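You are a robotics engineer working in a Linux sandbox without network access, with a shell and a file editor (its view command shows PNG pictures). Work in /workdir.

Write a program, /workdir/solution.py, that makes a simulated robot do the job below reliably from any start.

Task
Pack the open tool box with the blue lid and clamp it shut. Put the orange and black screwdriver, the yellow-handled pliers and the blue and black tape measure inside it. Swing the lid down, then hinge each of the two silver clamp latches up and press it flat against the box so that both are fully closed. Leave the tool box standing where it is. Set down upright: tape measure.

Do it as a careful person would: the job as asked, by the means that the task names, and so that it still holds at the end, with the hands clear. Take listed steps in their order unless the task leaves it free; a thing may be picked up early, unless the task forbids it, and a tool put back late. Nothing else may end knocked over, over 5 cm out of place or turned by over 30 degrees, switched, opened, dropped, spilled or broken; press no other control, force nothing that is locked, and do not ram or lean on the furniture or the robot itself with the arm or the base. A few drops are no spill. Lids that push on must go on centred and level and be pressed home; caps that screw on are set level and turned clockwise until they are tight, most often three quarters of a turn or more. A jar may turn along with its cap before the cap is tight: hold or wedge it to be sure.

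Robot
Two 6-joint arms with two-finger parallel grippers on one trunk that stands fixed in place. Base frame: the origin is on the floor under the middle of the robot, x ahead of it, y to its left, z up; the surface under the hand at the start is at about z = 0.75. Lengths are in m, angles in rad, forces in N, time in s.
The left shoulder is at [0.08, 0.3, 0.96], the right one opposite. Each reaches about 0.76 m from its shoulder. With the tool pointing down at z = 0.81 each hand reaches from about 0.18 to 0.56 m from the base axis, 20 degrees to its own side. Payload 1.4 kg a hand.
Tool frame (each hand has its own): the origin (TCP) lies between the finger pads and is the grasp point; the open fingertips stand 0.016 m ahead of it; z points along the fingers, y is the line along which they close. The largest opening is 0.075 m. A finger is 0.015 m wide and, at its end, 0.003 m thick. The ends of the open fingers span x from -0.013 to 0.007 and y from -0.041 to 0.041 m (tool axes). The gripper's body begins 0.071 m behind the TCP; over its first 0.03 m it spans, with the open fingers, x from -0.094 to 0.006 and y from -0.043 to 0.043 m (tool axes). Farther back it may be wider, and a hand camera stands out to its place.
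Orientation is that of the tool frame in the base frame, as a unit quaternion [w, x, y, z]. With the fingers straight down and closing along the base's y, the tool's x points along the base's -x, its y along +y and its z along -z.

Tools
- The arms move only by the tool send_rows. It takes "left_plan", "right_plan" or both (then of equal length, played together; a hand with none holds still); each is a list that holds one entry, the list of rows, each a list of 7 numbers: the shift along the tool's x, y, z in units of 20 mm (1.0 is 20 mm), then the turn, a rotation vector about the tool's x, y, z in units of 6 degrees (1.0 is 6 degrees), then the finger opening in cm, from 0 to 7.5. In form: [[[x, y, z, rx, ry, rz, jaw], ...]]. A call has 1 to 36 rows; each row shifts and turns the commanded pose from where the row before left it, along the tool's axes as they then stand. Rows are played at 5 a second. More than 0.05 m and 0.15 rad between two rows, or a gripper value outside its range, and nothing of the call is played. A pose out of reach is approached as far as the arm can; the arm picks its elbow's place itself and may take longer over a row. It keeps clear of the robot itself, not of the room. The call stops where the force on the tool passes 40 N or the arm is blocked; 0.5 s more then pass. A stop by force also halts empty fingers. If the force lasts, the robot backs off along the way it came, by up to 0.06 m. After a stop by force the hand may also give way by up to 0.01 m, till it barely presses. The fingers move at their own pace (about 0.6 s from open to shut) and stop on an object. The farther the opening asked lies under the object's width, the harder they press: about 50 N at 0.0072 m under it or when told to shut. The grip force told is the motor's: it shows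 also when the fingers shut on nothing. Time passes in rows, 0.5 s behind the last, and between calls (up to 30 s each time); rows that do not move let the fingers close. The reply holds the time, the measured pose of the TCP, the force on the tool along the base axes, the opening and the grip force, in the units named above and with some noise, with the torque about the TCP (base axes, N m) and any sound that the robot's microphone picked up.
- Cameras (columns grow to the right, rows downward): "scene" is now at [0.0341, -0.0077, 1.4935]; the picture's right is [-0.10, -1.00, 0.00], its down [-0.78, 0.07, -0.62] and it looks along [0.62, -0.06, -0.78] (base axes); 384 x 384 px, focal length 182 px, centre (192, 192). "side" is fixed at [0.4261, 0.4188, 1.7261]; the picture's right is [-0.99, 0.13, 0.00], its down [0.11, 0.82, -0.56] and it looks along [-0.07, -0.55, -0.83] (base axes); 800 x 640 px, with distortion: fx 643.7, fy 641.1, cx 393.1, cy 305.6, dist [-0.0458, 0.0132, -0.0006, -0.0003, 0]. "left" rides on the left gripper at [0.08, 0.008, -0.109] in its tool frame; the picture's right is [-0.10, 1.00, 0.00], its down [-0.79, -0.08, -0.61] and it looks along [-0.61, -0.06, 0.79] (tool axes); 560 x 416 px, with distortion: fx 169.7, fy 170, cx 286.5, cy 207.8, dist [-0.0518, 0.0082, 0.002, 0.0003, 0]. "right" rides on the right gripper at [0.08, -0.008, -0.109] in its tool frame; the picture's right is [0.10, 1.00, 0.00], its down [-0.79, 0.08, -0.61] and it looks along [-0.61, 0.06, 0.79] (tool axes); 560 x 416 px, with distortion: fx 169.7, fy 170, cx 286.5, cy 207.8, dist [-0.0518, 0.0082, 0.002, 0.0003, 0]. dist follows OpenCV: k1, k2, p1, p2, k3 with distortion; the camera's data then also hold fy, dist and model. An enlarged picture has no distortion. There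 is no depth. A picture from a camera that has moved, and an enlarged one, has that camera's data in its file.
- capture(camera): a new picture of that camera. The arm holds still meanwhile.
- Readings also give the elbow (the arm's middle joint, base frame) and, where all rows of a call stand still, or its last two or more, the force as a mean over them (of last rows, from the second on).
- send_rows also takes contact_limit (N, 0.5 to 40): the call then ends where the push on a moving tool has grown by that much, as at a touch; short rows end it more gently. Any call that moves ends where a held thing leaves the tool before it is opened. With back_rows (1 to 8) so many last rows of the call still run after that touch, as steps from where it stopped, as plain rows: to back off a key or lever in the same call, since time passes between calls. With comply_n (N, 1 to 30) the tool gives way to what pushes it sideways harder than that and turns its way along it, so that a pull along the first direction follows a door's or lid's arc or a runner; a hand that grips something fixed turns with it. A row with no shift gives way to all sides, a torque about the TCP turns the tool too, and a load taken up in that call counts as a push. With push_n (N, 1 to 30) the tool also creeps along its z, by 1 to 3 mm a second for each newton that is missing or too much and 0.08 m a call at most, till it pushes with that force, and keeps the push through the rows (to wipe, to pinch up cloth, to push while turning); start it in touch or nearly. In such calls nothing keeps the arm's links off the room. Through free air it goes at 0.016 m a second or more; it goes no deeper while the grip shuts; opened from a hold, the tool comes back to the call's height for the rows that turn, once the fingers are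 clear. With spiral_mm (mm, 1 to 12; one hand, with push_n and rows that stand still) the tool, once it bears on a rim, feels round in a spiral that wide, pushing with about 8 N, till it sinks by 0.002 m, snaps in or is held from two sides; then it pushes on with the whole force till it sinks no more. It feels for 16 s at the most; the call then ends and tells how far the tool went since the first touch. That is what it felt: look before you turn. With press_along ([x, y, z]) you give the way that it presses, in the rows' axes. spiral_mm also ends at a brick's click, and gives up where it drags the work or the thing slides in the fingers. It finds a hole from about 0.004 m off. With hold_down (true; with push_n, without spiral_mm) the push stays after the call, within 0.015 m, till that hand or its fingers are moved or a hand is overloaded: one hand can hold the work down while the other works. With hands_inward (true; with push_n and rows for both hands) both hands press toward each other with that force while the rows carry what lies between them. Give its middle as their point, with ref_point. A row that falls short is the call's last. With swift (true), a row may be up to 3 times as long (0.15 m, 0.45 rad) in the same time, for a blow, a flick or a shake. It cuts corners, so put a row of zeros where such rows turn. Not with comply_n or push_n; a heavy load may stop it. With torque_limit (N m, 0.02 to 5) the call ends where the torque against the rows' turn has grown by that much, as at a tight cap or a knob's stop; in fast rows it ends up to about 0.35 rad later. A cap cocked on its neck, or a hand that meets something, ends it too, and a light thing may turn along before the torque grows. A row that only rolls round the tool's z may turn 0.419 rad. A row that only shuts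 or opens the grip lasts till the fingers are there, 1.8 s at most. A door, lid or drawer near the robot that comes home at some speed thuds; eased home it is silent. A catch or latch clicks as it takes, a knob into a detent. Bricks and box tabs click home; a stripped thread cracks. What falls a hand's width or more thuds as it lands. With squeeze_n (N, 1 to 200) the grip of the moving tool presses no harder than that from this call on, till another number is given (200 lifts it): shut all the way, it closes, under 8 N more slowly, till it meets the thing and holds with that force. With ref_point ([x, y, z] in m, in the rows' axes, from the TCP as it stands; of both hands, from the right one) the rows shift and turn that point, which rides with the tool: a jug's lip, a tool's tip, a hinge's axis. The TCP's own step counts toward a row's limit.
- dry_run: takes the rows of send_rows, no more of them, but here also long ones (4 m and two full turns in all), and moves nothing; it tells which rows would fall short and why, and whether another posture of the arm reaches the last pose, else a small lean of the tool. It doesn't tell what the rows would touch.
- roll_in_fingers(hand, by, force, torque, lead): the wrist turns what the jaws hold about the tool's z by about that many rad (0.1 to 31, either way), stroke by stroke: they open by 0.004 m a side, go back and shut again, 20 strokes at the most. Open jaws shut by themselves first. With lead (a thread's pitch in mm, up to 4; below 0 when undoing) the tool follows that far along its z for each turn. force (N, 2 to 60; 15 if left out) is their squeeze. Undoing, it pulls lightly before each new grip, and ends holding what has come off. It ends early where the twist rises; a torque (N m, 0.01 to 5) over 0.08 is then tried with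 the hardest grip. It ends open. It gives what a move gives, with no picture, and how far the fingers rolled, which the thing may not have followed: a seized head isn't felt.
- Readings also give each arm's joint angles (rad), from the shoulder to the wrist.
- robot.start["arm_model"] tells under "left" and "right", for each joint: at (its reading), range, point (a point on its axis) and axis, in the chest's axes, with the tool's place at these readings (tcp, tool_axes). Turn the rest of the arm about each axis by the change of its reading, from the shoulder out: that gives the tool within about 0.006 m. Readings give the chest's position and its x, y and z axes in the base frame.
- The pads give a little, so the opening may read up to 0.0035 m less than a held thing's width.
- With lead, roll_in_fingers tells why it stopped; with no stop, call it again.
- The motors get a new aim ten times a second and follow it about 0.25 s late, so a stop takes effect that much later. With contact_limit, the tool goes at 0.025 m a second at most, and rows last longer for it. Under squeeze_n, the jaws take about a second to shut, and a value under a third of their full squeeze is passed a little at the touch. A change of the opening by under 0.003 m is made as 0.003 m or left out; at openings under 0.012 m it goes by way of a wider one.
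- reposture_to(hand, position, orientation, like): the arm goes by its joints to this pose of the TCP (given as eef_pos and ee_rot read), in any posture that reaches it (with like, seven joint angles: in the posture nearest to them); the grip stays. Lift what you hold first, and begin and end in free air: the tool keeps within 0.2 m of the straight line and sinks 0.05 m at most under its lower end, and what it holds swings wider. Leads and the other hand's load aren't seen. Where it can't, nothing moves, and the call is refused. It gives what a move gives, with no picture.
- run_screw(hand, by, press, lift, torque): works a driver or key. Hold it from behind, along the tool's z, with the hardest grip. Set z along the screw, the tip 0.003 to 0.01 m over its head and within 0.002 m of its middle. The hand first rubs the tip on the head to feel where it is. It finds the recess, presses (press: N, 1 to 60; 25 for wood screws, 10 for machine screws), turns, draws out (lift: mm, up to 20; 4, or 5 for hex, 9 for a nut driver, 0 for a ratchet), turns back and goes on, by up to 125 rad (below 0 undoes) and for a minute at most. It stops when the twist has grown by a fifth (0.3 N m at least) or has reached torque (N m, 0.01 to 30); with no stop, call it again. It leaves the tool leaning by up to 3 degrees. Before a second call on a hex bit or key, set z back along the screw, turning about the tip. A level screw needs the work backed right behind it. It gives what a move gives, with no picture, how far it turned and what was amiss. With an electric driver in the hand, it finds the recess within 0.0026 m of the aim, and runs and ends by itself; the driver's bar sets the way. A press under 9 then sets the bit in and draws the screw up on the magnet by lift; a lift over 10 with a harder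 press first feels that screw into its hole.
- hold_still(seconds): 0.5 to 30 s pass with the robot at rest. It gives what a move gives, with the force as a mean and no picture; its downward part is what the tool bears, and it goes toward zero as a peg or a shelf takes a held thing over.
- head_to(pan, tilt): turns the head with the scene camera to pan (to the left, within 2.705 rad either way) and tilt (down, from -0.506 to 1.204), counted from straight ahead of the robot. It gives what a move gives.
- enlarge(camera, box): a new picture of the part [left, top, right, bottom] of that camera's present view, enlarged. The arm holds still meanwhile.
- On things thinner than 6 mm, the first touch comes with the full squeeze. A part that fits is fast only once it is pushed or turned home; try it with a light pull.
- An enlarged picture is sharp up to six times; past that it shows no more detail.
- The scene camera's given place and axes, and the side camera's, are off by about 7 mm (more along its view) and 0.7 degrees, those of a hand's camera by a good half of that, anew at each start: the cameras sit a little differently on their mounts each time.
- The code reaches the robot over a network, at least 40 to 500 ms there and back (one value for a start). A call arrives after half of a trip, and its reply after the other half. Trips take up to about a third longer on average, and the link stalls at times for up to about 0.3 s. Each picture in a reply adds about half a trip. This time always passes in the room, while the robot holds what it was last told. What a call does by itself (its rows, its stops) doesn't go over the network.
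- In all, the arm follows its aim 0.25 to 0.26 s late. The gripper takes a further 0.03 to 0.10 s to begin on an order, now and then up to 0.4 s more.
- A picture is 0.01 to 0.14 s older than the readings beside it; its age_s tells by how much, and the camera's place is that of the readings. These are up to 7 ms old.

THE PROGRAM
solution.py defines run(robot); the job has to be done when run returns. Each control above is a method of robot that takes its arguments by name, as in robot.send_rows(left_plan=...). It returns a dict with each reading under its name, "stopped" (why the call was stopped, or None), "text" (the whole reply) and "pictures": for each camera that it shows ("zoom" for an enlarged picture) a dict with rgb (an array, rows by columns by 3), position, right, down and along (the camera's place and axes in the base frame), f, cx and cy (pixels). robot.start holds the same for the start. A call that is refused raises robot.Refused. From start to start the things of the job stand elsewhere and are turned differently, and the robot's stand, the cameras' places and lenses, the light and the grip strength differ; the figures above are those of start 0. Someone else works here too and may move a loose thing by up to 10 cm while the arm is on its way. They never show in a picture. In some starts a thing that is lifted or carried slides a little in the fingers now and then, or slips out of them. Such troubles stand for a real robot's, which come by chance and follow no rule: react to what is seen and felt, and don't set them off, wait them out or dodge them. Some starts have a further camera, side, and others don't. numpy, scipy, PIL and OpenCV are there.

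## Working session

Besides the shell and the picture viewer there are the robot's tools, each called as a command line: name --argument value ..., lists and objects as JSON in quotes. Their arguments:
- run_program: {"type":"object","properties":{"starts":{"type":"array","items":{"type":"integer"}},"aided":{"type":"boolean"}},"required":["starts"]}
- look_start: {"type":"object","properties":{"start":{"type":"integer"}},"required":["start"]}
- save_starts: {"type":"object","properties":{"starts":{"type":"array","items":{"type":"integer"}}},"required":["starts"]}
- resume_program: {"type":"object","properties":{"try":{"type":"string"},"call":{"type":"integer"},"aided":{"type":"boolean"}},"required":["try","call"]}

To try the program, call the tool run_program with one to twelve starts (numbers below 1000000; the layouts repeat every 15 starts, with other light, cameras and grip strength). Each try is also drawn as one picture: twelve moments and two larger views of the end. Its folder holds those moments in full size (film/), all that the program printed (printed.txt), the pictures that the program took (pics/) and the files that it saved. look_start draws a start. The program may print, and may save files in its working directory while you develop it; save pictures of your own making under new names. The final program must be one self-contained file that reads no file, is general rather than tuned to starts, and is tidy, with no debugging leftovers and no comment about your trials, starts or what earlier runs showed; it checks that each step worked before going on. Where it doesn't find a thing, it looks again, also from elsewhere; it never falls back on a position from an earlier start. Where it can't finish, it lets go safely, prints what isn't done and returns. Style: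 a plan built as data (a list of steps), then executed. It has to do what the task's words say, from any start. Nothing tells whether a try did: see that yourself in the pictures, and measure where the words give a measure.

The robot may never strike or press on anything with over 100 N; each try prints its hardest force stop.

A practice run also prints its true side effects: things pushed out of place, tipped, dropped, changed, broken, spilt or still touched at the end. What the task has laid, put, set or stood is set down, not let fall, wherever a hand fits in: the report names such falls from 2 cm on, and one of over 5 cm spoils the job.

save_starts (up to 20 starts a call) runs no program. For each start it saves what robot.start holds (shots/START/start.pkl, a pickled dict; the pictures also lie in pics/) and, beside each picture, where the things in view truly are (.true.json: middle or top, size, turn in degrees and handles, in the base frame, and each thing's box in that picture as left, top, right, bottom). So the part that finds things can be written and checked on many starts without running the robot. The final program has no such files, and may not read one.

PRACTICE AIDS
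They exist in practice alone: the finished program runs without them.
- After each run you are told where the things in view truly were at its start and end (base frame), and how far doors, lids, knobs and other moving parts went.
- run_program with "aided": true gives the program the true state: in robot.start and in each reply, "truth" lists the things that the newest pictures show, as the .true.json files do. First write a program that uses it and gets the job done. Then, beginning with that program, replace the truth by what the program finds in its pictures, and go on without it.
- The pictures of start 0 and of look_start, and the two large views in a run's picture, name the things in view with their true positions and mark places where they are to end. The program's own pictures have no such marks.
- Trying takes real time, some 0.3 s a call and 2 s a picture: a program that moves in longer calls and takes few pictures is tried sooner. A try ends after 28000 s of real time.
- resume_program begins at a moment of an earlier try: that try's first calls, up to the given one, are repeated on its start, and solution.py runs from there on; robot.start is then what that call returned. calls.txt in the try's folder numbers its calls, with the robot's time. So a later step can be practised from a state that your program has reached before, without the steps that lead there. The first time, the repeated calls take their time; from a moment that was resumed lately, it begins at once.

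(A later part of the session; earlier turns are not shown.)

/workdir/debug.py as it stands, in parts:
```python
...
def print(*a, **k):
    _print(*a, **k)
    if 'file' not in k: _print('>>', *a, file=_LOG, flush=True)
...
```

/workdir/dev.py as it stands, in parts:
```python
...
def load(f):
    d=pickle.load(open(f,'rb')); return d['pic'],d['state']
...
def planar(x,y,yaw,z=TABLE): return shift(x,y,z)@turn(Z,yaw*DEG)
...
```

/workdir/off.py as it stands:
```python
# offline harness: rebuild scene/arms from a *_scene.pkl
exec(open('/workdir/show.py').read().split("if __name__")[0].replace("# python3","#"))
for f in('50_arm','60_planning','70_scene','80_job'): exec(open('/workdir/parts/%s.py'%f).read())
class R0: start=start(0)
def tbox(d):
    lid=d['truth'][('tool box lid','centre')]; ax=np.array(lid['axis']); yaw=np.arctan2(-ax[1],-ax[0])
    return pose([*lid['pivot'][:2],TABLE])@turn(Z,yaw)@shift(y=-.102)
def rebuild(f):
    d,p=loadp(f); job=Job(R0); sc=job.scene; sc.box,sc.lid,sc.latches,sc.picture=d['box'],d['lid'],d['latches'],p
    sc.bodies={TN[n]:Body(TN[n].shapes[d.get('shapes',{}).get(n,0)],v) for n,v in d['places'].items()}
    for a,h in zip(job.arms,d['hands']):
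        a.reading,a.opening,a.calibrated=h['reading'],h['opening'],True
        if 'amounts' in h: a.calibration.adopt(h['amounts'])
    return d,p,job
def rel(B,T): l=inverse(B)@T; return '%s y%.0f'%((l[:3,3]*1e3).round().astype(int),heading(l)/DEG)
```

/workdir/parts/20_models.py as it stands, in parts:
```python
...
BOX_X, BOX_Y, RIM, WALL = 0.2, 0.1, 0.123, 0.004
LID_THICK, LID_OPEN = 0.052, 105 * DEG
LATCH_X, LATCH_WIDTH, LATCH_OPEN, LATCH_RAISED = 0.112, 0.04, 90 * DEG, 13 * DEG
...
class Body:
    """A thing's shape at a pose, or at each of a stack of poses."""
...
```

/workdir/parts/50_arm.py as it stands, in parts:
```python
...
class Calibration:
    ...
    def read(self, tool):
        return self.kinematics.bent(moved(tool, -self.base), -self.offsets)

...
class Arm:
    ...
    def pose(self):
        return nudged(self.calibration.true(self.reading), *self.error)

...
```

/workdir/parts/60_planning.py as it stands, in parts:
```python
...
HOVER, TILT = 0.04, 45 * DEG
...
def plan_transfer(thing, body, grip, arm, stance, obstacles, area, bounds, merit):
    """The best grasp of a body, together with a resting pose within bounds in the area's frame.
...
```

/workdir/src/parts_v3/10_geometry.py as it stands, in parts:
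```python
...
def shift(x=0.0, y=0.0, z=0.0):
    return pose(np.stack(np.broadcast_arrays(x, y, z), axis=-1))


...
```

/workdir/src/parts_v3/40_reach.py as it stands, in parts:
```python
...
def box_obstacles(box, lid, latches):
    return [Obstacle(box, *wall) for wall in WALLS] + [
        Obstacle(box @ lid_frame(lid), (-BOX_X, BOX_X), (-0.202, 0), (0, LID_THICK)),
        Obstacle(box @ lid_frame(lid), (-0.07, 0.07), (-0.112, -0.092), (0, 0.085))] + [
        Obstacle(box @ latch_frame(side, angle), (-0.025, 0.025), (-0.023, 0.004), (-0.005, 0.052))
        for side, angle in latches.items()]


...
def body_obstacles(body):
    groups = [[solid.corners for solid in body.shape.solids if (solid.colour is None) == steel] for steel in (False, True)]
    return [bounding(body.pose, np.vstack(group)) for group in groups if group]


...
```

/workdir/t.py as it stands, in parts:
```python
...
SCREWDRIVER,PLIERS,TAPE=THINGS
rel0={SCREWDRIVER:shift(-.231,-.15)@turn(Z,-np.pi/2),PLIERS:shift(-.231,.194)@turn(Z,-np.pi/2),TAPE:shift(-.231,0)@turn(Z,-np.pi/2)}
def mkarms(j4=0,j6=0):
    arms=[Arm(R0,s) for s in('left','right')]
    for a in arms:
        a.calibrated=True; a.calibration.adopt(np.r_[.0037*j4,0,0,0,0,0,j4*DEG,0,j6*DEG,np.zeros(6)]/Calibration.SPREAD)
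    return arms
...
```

View /workdir/tmp_a.png

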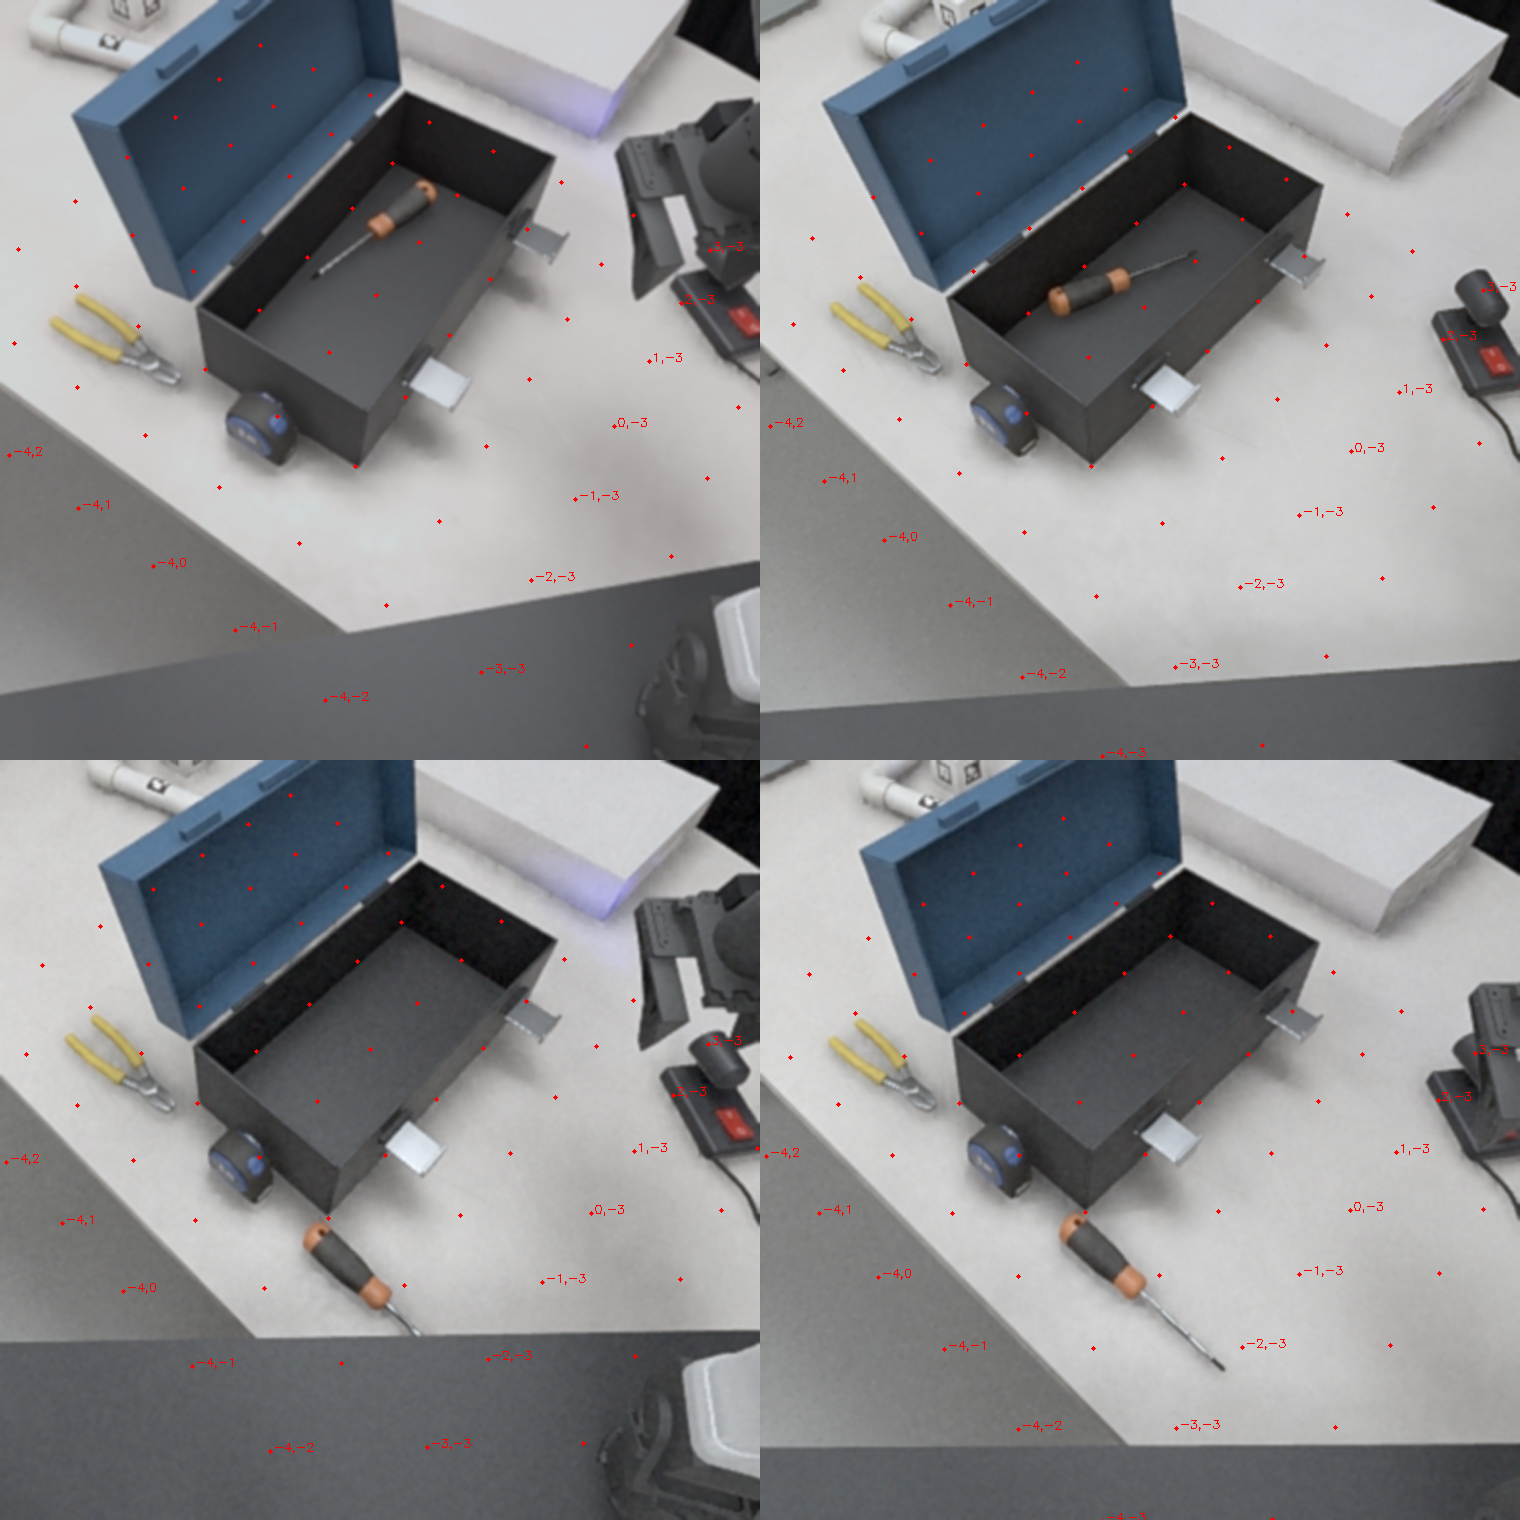

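```bash
cd /workdir && export OMP_NUM_THREADS=1 OPENBLAS_NUM_THREADS=1 && cat > t20.py <<'E'
import sys; A=sys.argv[1:]; __name__='x'
exec(open('t.py').read())
for lay in map(int,A):
  arms=mkarms(); B=planar(*LAY[lay],-45); bodies={t:Body(t.shapes[0],B@r) for t,r in rel0.items()}
  for th in (PLIERS,TAPE):
    obs=box_obstacles(B,LID_OPEN,{-1:LATCH_OPEN,1:LATCH_OPEN})+(body_obstacles(bodies[TAPE]) if th is PLIERS else [])
    b=bodies[th]
    for xs in ((-.2,-.09),(-.09,-.03),(-.03,.04),(.04,.12)):
        Ts=[plan_transfer(th,b,g,a,[(f,f),(-TILT,TILT)],obs,B@shift(z=WALL),[xs,(-.1,.1)],lambda r:(2+0*r.pose[:,0,0],0)) for g in b.shape.grips for a in arms for f in(0,np.pi)]
        print(lay,th.name[:4],xs,' | '.join('g%d %s r%.2f c%.2f z%s %s'%(b.shape.grips.index(T.grip),T.arm.side[0],T.rating,T.cost,T.grasp[:2,2].round(1),rel(B,T.release@T.load.pose)) for T in sorted(Ts,key=lambda t:t.cost)[:2]),flush=True)
E
(python3 t20.py 0 1 3 > o1.txt & python3 t20.py 5 6 > o2.txt; wait); cat o1.txt o2.txt
```

```text
0 plie (-0.2, -0.09) g2 r r0.49 c1.80 z[-0.6  0.4] [-90  13   5] y-6 | g1 l r0.43 c1.95 z[0.2 0.1] [-197 -100   17] y44
0 plie (-0.09, -0.03) g2 r r0.49 c1.82 z[-0.6  0.4] [-73  13   5] y-9 | g1 r r0.15 c2.41 z[-0.5  0.1] [-31  -5  12] y-168
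0 plie (-0.03, 0.04) g2 r r0.49 c1.83 z[-0.6  0.4] [24 -2 12] y-161 | g1 r r0.25 c2.23 z[-0.5  0.1] [-10 -13  12] y-174
0 plie (0.04, 0.12) g2 r r0.52 c1.78 z[-0.6  0.4] [74 -8  8] y-155 | g1 r r0.42 c1.94 z[-0.5  0.3] [ 40 -24   8] y-176
0 tape (-0.2, -0.09) g0 r r1.25 c0.12 z[-0.   0.3] [-125  -10    4] y172 | g1 r r1.39 c0.45 z[-0.1  0.3] [-122  -21    4] y-177
0 tape (-0.09, -0.03) g0 r r1.25 c0.13 z[-0.   0.3] [-80 -35   4] y-62 | g1 r r1.38 c0.45 z[-0.1  0.3] [-80 -35   4] y-86
0 tape (-0.03, 0.04) g0 r r1.23 c0.14 z[-0.1  0.3] [-29 -34   4] y-95 | g1 r r1.39 c0.46 z[-0.2  0.3] [-29 -33   4] y-93
0 tape (0.04, 0.12) g0 r r1.13 c0.22 z[-0.3  0.3] [ 40 -32   4] y-95 | g1 r r1.36 c0.49 z[-0.3  0.3] [ 40 -30   4] y-104
1 plie (-0.2, -0.09) g1 l r0.43 c2.00 z[0.1 0.2] [-198 -100   13] y44 | g1 l r0.29 c3.82 z[0.  0.3] [-199  -87    8] y-70
1 plie (-0.09, -0.03) g1 l r0.32 c2.51 z[-0.5  0.4] [-33 -36   4] y-166 | g2 l r-0.10 c3.74 z[0.1 0.4] [-55 -16  10] y-29
1 plie (-0.03, 0.04) g2 l r0.44 c2.21 z[-0.6  0.4] [-24  -8   8] y-150 | g1 l r0.34 c2.75 z[-0.4  0.4] [-23 -43   8] y-167
1 plie (0.04, 0.12) g1 l r0.07 c3.74 z[0.3 0.4] [43 -5  9] y-68 | g2 l r-0.53 c6.12 z[-0.5 -0.3] [42  7  9] y149
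1 tape (-0.2, -0.09) g0 r r1.15 c0.20 z[-0.3  0.3] [-109  -34    4] y-92 | g0 l r1.07 c0.29 z[-0.4  0.3] [-128  -13    4] y-179
1 tape (-0.09, -0.03) g0 r r1.14 c0.21 z[-0.3  0.3] [-82 -35   4] y-92 | g1 r r1.38 c0.50 z[-0.3  0.3] [-72 -35   4] y-93
1 tape (-0.03, 0.04) g0 r r1.06 c0.34 z[-0.4  0.3] [-21 -27   4] y-92 | g1 r r1.35 c0.53 z[-0.4  0.3] [-26 -22   4] y-96
1 tape (0.04, 0.12) g1 r r1.34 c0.72 z[-0.7  0.3] [44  5  4] y-162 | g0 r r0.78 c0.86 z[-0.5  0.3] [ 46 -19   4] y-91
3 plie (-0.2, -0.09) g1 l r-0.07 c3.52 z[0.1 0.3] [-191   88   10] y-78 | g1 l r0.26 c3.79 z[0.  0.3] [-199  -87   12] y-69
3 plie (-0.09, -0.03) g2 l r0.52 c2.57 z[-0.6  0.4] [-32  -9   5] y-147 | g1 l r0.34 c3.26 z[0.1 0.4] [-31  -6   8] y-67
3 plie (-0.03, 0.04) g2 l r0.36 c2.61 z[-0.6  0.4] [-26 -11   5] y-149 | g1 l r0.22 c3.22 z[-0.5  0.4] [-25 -37   7] y-165
3 plie (0.04, 0.12) g1 l r-0.17 c5.99 z[0.1 0.4] [ 41 -58  11] y-81 | g2 l r-0.51 c6.00 z[-0.5 -0.3] [42  7 10] y154
3 tape (-0.2, -0.09) g0 l r0.97 c0.41 z[-0.4  0.3] [-121  -16    4] y-179 | g1 l r1.37 c0.54 z[-0.4  0.3] [-122  -16    4] y-177
3 tape (-0.09, -0.03) g1 r r0.99 c0.81 z[-0.6  0.3] [-58  -8   4] y-84 | g0 r r0.71 c1.19 z[-0.5  0.3] [-56  -8   4] y-84
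3 tape (-0.03, 0.04) g1 r r1.00 c0.83 z[-0.6  0.3] [-29  -7   4] y-91 | g0 r r0.69 c1.29 z[-0.5  0.3] [-22 -17   4] y-91
3 tape (0.04, 0.12) g1 r r0.70 c1.47 z[-0.6  0.3] [43 -9  4] y-102 | g0 r r0.43 c2.63 z[-0.6  0.3] [42 -7  4] y-109
5 plie (-0.2, -0.09) g1 l r0.29 c3.14 z[0.2 0.3] [-199  -87   12] y-69 | g1 l r-0.08 c3.45 z[0.1 0.4] [-193   66    5] y-76
5 plie (-0.09, -0.03) g1 l r-0.20 c4.75 z[0.  0.3] [-77 -93   7] y-108 | g2 l r-0.02 c5.03 z[-0.2  0.3] [-87 -83  18] y-90
5 plie (-0.03, 0.04) g1 l r-0.04 c4.96 z[0.2 0.3] [-29  -6   5] y-69 | g2 l r-0.50 c5.72 z[-0.7 -0.2] [-12  35  10] y174
5 plie (0.04, 0.12) g1 l r-0.36 c7.18 z[-0.5  0.4] [44 -8 12] y-145 | g1 r r-1.11 c8.09 z[-0.7  0.1] [ 39 -17  18] y-175
5 tape (-0.2, -0.09) g0 r r1.13 c0.24 z[-0.3  0.3] [-123  -35    4] y-91 | g1 r r1.37 c0.50 z[-0.3  0.3] [-116  -35    4] y-93
5 tape (-0.09, -0.03) g0 r r1.09 c0.42 z[-0.3  0.3] [-89 -32   4] y-90 | g1 r r1.30 c0.56 z[-0.4  0.3] [-73 -35   4] y-93
5 tape (-0.03, 0.04) g1 r r1.29 c0.63 z[-0.5  0.3] [-28 -11   4] y-93 | g0 r r0.84 c0.72 z[-0.5  0.3] [-28 -21   4] y-92
5 tape (0.04, 0.12) g1 r r1.19 c0.84 z[-0.7  0.3] [39  3  4] y-164 | g0 r r0.61 c1.74 z[-0.6  0.3] [ 42 -14   4] y-101
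6 plie (-0.2, -0.09) g2 r r0.56 c1.84 z[-0.6  0.4] [-93  -7   8] y0 | g1 l r0.43 c2.09 z[0.  0.1] [-197 -101   12] y47
6 plie (-0.09, -0.03) g2 r r0.53 c1.78 z[-0.6  0.4] [-51  14   4] y-6 | g1 r r0.19 c2.29 z[-0.5  0.1] [-31 -11  11] y-170
6 plie (-0.03, 0.04) g1 r r0.43 c2.14 z[-0.5  0.4] [ 13 -17  15] y-173 | g2 r r0.27 c2.18 z[-0.6  0.3] [  0 -15   8] y-155
6 plie (0.04, 0.12) g2 r r0.55 c1.81 z[-0.6  0.4] [73 -5 11] y-161 | g1 r r0.16 c2.16 z[-0.5  0.1] [ 84 -23   4] y-175
6 tape (-0.2, -0.09) g0 r r1.25 c0.12 z[-0.   0.3] [-125  -17    4] y-174 | g0 l r1.09 c0.25 z[-0.3  0.3] [-129   -5    4] y180
6 tape (-0.09, -0.03) g0 r r1.25 c0.12 z[-0.   0.3] [-86 -21   4] y-173 | g1 r r1.39 c0.45 z[-0.   0.3] [-66 -27   4] y-32
6 tape (-0.03, 0.04) g0 r r1.25 c0.13 z[-0.   0.3] [-29 -21   4] y-26 | g1 r r1.38 c0.45 z[-0.1  0.3] [-18 -35   4] y-58
6 tape (0.04, 0.12) g0 r r1.20 c0.17 z[-0.2  0.3] [ 41 -18   4] y-178 | g1 r r1.39 c0.46 z[-0.2  0.3] [ 40 -31   4] y-95
```

```bash
cd /workdir; wc -l parts/*.py; cat build.sh; cat parts/00_head.py parts/10_geometry.py parts/20_models.py
```

```text
    7 parts/00_head.py
  153 parts/10_geometry.py
  168 parts/20_models.py
  220 parts/30_vision.py
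  122 parts/40_reach.py
  227 parts/50_arm.py
  248 parts/60_planning.py
  124 parts/70_scene.py
  288 parts/80_job.py
 1557 total
#!/bin/bash
# ./build.sh [debug [extra files]]
cd /workdir; cat parts/*.py > solution.py
if [ "$1" = debug ]; then shift; cat debug.py "$@" >> solution.py; fi
python3 -m py_compile solution.py && wc -l solution.py
"""Packs a screwdriver, pliers and a tape measure into a tool box, shuts the lid and clamps both latches.

The head's camera finds the box and the things. Grasps and paths are searched for among those that the
arms can reach with room to spare. The joints are soft and their readings are off, so before each
delicate move the hand's own camera takes its bearings on the box. The job is a list of steps, each
with a check; a step whose check fails is taken up again from a fresh look.
"""
from contextlib import contextmanager, suppress
from dataclasses import dataclass
from functools import partial
from typing import Callable

import cv2
import numpy as np
from scipy.optimize import least_squares
from scipy.spatial import ConvexHull
from scipy.spatial.transform import Rotation

X, Y, Z = np.eye(3)
DEG = np.pi / 180
RANDOM = np.random.default_rng(0)


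# ---------------------------------------------------------------------------------------------
# Geometry. A pose is a 4 x 4 matrix; most helpers also take stacks of poses.
# ---------------------------------------------------------------------------------------------

def unit(v):
    return v / np.linalg.norm(v, axis=-1, keepdims=True)


def dot(a, b):
    return np.sum(a * b, axis=-1)


def wrap(angle):
    return (angle + np.pi) % (2 * np.pi) - np.pi


def pose(position, axes=np.eye(3)):
    position, axes = np.asarray(position, float), np.asarray(axes, float)
    result = np.zeros(np.broadcast_shapes(position.shape[:-1], axes.shape[:-2]) + (4, 4))
    result[..., :3, :3], result[..., :3, 3], result[..., 3, 3] = axes, position, 1
    return result


def shift(x=0.0, y=0.0, z=0.0):
    return pose(np.stack(np.broadcast_arrays(x, y, z), axis=-1))


def rotation(spin):
    spin = np.asarray(spin, float)
    return Rotation.from_rotvec(spin.reshape(-1, 3)).as_matrix().reshape(spin.shape + (3,))


def turn(axis, angle):
    return pose(np.zeros(3), rotation(np.multiply.outer(angle, axis)))


def facing(position, z, x):
    """The pose whose z axis is z and whose x axis comes closest to x."""
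    z = unit(z)
    y = unit(np.cross(z, x))
    return pose(position, np.column_stack([np.cross(y, z), y, z]))


def inverse(frame):
    axes = np.swapaxes(frame[..., :3, :3], -1, -2)
    return pose(-(axes @ frame[..., :3, 3:])[..., 0], axes)


def carry(frame, points):
    """Points of a frame, in the coordinates that the frame is given in."""
    return np.atleast_2d(points) @ np.swapaxes(frame[..., :3, :3], -1, -2) + frame[..., None, :3, 3]


def moved(frame, by):
    return pose(by) @ frame


def difference(start, end):
    """The shift and the rotation vector that lead from one pose to the other."""
    by, axes = end[..., :3, 3] - start[..., :3, 3], end[..., :3, :3] @ np.swapaxes(start[..., :3, :3], -1, -2)
    return by, Rotation.from_matrix(axes.reshape(-1, 3, 3)).as_rotvec().reshape(by.shape)


def nudged(frame, by, spin):
    """The pose shifted, and turned about its own origin."""
    return pose(frame[..., :3, 3] + by, rotation(spin) @ frame[..., :3, :3])


def between(start, end, step, angle):
    """Evenly spaced poses after start up to end, at most a step and an angle apart."""
    by, spin = difference(start, end)
    count = max(1, int(np.ceil(max(np.linalg.norm(by) / step, np.linalg.norm(spin) / angle))))
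    share = np.arange(1, count + 1)[:, None] / count
    return nudged(start, share * by, share * spin)


def heading(frame):
    return np.arctan2(frame[..., 1, 0], frame[..., 0, 0])


class Solid:
    """A convex part of one colour. Without a colour it only hides edges."""

    def __init__(self, corners, colour=None):
        hull = ConvexHull(corners)
        self.corners, self.colour, self.planes = hull.points[hull.vertices], colour, hull.equations
        edges = [(*np.delete(hull.simplices[face], k), face, other)
                 for face, others in enumerate(hull.neighbors) for k, other in enumerate(others)
                 if other > face and self.planes[face, :3] @ self.planes[other, :3] < 0.99999]
        self.edge_ends = hull.points[np.array(edges)[:, :2]]
        self.edge_faces = np.array(edges)[:, 2:]
        self.planes_once = self.planes[np.unique(self.planes.round(6), axis=0, return_index=True)[1]]

    def placed(self, frame):
        return Solid(carry(frame, self.corners), self.colour)

    def outline(self, eye, spacing):
        """Points on the outline as seen from the eye, a given angle apart, with their edges' ways."""
        front = self.planes @ np.append(eye, 1) > 0
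        ends = self.edge_ends[front[self.edge_faces[:, 0]] != front[self.edge_faces[:, 1]]]
        rays = unit(ends - eye)
        spans = np.linalg.norm(rays[:, 1] - rays[:, 0], axis=1)
        marks = np.arange(spacing / 2, spans.sum(), spacing)
        edge = np.searchsorted(spans.cumsum(), marks)
        share = (spans.cumsum()[edge] - marks) / spans[edge]
        first, way = ends[edge, 0], ends[edge, 1] - ends[edge, 0]
        outward = np.cross(first - eye, way)
        side = np.sign(np.sum(outward * (first - self.corners.mean(axis=0)), axis=1, keepdims=True))
        return first + share[:, None] * way, unit(way) * side

    def entry(self, eye, points):
        """Where the rays from the eye through the points enter the solid (1 at the point itself)."""
        height = self.planes_once @ np.append(eye, 1)
        rate = (points - eye) @ self.planes_once[:, :3].T + 1e-12
        crossing = -height / rate
        enter = np.where(rate < 0, crossing, -np.inf).max(axis=1)
        leave = np.where(rate > 0, crossing, np.inf).min(axis=1)
        return np.where((enter < leave) & (leave > 0), enter, np.inf)


def block(xs, ys, zs, colour=None):
    return Solid([(x, y, z) for x in xs for y in ys for z in zs], colour)


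def rod(sections, colour=None):
    """A round part along x, from sections (x, y, z, radius)."""
    around = np.linspace(0, 2 * np.pi, 12, endpoint=False)
    return Solid([(x, y + r * np.cos(a), z + r * np.sin(a)) for x, y, z, r in sections for a in around], colour)


def slab(profile, ys, colour=None):
    """A profile of points (x, z) drawn out along y."""
    return Solid([(x, y, z) for x, z in profile for y in ys], colour)


def arc(x, z, radius, first=0, last=360):
    return [(x + radius * np.cos(a), z + radius * np.sin(a)) for a in np.arange(first, last + 1, 20) * DEG]


# ---------------------------------------------------------------------------------------------
# Shapes. Each thing has its origin on the surface that it rests on, x along it and z up.
# ---------------------------------------------------------------------------------------------

TABLE = 0.75
WIDE = 0.075
FULL_GAPE = 25 * DEG

# The tool box: x along it, y from the latches to the hinge.
BOX_X, BOX_Y, RIM, WALL = 0.2, 0.1, 0.123, 0.004
LID_THICK, LID_OPEN = 0.052, 105 * DEG
LATCH_X, LATCH_WIDTH, LATCH_OPEN, LATCH_RAISED = 0.112, 0.04, 90 * DEG, 13 * DEG
WALLS = ([((-BOX_X, BOX_X), ys, (0, RIM)) for ys in ((-BOX_Y, WALL - BOX_Y), (BOX_Y - WALL, BOX_Y))]
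         + [(xs, (-BOX_Y, BOX_Y), (0, RIM)) for xs in ((-BOX_X, WALL - BOX_X), (BOX_X - WALL, BOX_X))])


def lid_frame(angle):
    """On the hinge; the lid lies along -y, and z points out of its top."""
    return shift(0, 0.102, 0.124) @ turn(-X, angle)


def latch_frame(side, angle):
    """On a latch's pin; the latch lies along z, and y points to its inner face."""
    return shift(side * LATCH_X, -0.105, 0.091) @ turn(X, angle)


BODY = block((-BOX_X, BOX_X), (-BOX_Y, BOX_Y), (0, RIM), 'dark')
LID = block((-BOX_X, BOX_X), (-0.202, -0.002), (0, LID_THICK), 'blue')
LATCH = block((-0.02, 0.02), (-0.011, -0.008), (0.004, 0.05), 'light')
LATCH_IN_DETAIL = [block((-0.019, 0.019), (-0.011, -0.0085), (-0.002, 0.0485), 'light'),
                   block((-0.019, 0.019), (-0.011, 0), (0.0455, 0.0485), 'light'),
                   block((-0.0145, 0.0145), (-0.0225, -0.011), (0.046, 0.049), 'light')]


def tool_box(lid, latches):
    """The box's solids in its own frame; latches maps each side, -1 or 1, to that latch's angle."""
    return [BODY, LID.placed(lid_frame(lid))] + [LATCH.placed(latch_frame(*latch)) for latch in latches.items()]


@dataclass(frozen=True, eq=False)
class Grip:
    """A place on a thing for the fingers, and what holding it there makes of the thing."""
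    spot: np.ndarray    # the pose between the fingertips, which close along its y
    seat: np.ndarray    # the same on the thing as it is held
    outcome: int        # which of its shapes the thing has when held
    width: float        # between the closed fingers
    opening: float      # of the fingers, on the way in
    leeway: tuple       # how far the hand may lean sideways, be twisted, and lie off the spot
    rock: float         # how far the thing may lean sideways as it is set down
    drawback: float = 0.0

    @property
    def loose(self):
        return min(self.width + 0.016, self.opening)


@dataclass(frozen=True, eq=False)
class Shape:
    """One way in which a thing can lie."""
    solids: list
    mark: tuple         # the colour that gives it away, and the middle of that colour
    balls: np.ndarray   # rows of (x, y, z, radius) of balls that cover it
    grips: list         # the first is the best one to pack it by
    upright: bool = False


@dataclass(frozen=True, eq=False)
class Thing:
    name: str
    shapes: list        # the first is the one that it is packed in
    berth: tuple        # the stretches of x and y in the box that are kept for it


@dataclass(frozen=True, eq=False)
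class Body:
    """A thing's shape at a pose, or at each of a stack of poses."""
    shape: Shape
    pose: np.ndarray

    def carried(self, frame):
        return Body(self.shape, frame @ self.pose)

    def solids(self):
        return [solid.placed(self.pose) for solid in self.shape.solids]

    def balls(self):
        return carry(self.pose, self.shape.balls[:, :3]), self.shape.balls[:, 3]


def screwdriver():
    solids = [rod([(x, 0, 0.0155, radius) for x, radius in sections], colour) for colour, sections in (
        ('orange', [(-0.055, 0.007), (-0.051, 0.013), (-0.045, 0.016), (-0.038, 0.0163)]),
        ('dark', [(-0.038, 0.0163), (0.002, 0.0163), (0.027, 0.0128)]),
        ('orange', [(0.027, 0.0125), (0.045, 0.013), (0.051, 0.009)]),
        (None, [(0.051, 0.003), (0.152, 0.003)]))]
    balls = np.array([(x, 0, 0.0155, 0.017) for x in (-0.038, -0.012, 0.014, 0.038)]
                     + [(x, 0, 0.0155, 0.007) for x in (0.065, 0.085, 0.105, 0.125, 0.146)])
    handle = shift(z=0.0155)
    grip = Grip(handle, handle, 0, 0.032, 0.06, (16 * DEG, 30 * DEG, 0.02), 25 * DEG)
    return Shape(solids, ('orange', (0, 0, 0.016)), balls, [grip])


def pliers(gape):
    """Pliers that stand open by an angle. Held by both handles they shut; held by one they may fall open."""
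    def half(side, angle):
        return shift(0.044) @ turn(Z, -side * angle / 2) @ shift(-0.044)

    solids, balls, grips = [], [], []
    for side in (-1, 1):
        frame = half(side, gape)
        parts = [rod([(x, side * y, 0.008, radius) for x, y, radius in sections], 'yellow') for sections in (
            [(-0.088, 0.0215, 0.0045), (-0.084, 0.0217, 0.006), (-0.04, 0.021, 0.0063)],
            [(-0.04, 0.021, 0.0063), (-0.01, 0.0175, 0.0065), (0.013, 0.0135, 0.007)])]
        solids += [part.placed(frame) for part in parts + [block((0.016, 0.085), (-0.011, 0.011), (0.002, 0.013))]]
        cover = np.array([(x, side * 0.019, 0.008, 0.009) for x in (-0.08, -0.06, -0.04, -0.02, 0)]
                         + [(x, -side * 0.003, 0.008, 0.011) for x in (0.03, 0.053, 0.075)])
        balls.append(np.column_stack([carry(frame, cover[:, :3]), cover[:, 3]]))
        handle = shift(-0.015, side * 0.018, 0.008) @ turn(Z, -side * 6.5 * DEG)
        grips.append(Grip(frame @ handle, half(side, FULL_GAPE) @ handle, -1, 0.014, 0.028,
                          (20 * DEG, 10 * DEG, 0.006), 14 * DEG, drawback=0.4))
    # The wider they gape, the nearer to the joint the fingers have to go to get round both handles.
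    along, width = (np.interp(gape, [0, FULL_GAPE], ends) for ends in ([-0.015, 0.003], [0.052, 0.047]))
    x, _, z = carry(half(1, gape), [along, width / 2, 0.008])[0]
    both = Grip(shift(x, 0, z), shift(along, 0, z), 0, width, WIDE, (4 * DEG, 8 * DEG, 0.002), 20 * DEG)
    return Shape(solids, ('yellow', (-0.038, 0, 0.008)), np.vstack(balls), [both] + grips)


def tape_measure():
    """A case with rounded edges, a button, and on each side a ring, of which the upper half shows its colour."""
    def profile(inset):
        return [(inset - 0.035, inset), (0.0365 - inset, inset), (0.0365 - inset, 0.02),
                *arc(0.0005, 0.0315, 0.037 - inset, 0, 180)]

    solids = [Solid([(x, side * y, z) for side in (-1, 1) for y, inset in ((0.012, 0), (0.0165, 0.0045))
                     for x, z in profile(inset)], 'dark'),
              rod([(0.037, 0, 0, 0.009), (0.039, 0, 0, 0.007)], 'azure').placed(shift(z=0.0315) @ turn(Y, -54 * DEG))]
    solids += [slab(arc(-0.001, 0.0335, 0.0285, first, first + 180), (side * 0.0165, side * 0.019), colour)
               for side in (-1, 1) for first, colour in ((0, 'azure'), (180, None))]
    balls = np.array([(x, 0, z, 0.022) for x in (-0.018, 0.018) for z in (0.016, 0.044)])
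    grips = [Grip(shift(z=z), shift(z=z), 0, 0.033, WIDE, (lean * DEG, 0, 0.006), 4 * DEG, drawback)
             for z, lean, drawback in ((0.04, 20, 0), (0.05, 28, 0.4))]
    return Shape(solids, ('azure', (0, 0, 0.04)), balls, grips, upright=True)


THINGS = (Thing('screwdriver', [screwdriver()], ((-0.06, 0.16), (0.03, 0.08))),
          Thing('pliers', [pliers(gape) for gape in np.linspace(0, FULL_GAPE, 7)], ((-0.06, 0.14), (-0.07, 0.0))),
          Thing('tape measure', [tape_measure()], ((-0.19, -0.085), (-0.055, 0.035))))


def fingers(opening):
    """The two fingers in the tool frame: wedges, straight on the camera's side and slanted on the other."""
    sections = [[(x, opening / 2 + y, z) for x in xs for y in (0.0004, thickness)] for z, xs, thickness in (
        (0.016, (0.0048, -0.0053), 0.0032), (0.0046, (0.0033, -0.0169), 0.0056),
        (-0.03, (0.0067, -0.038), 0.0129), (-0.05, (0.008, -0.08), 0.024))]
    return [Solid(np.vstack(sections[k:k + 2]) * [1, side, 1], colour)
            for side in (-1, 1) for k, colour in enumerate(('dark', 'dark', None))]


def hand_screens(tool, opening):
    """What a hand hides from its own camera, with a little to spare."""
    parts = [Solid([(x, side * (opening / 2 + y), z) for y, z, xs in (
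        (-0.003, 0.02, (0.009, -0.008)), (0.006, 0.02, (0.009, -0.008)),
        (-0.003, -0.066, (0.009, -0.09)), (0.034, -0.06, (0.009, -0.09))) for x in xs]) for side in (-1, 1)]
    parts += [block((-0.095, 0.004), (-0.048, 0.048), (-0.105, -0.052)),
              block((-0.076, -0.012), (-0.032, 0.032), (-0.22, -0.1))]
    return [part.placed(tool) for part in parts]
```

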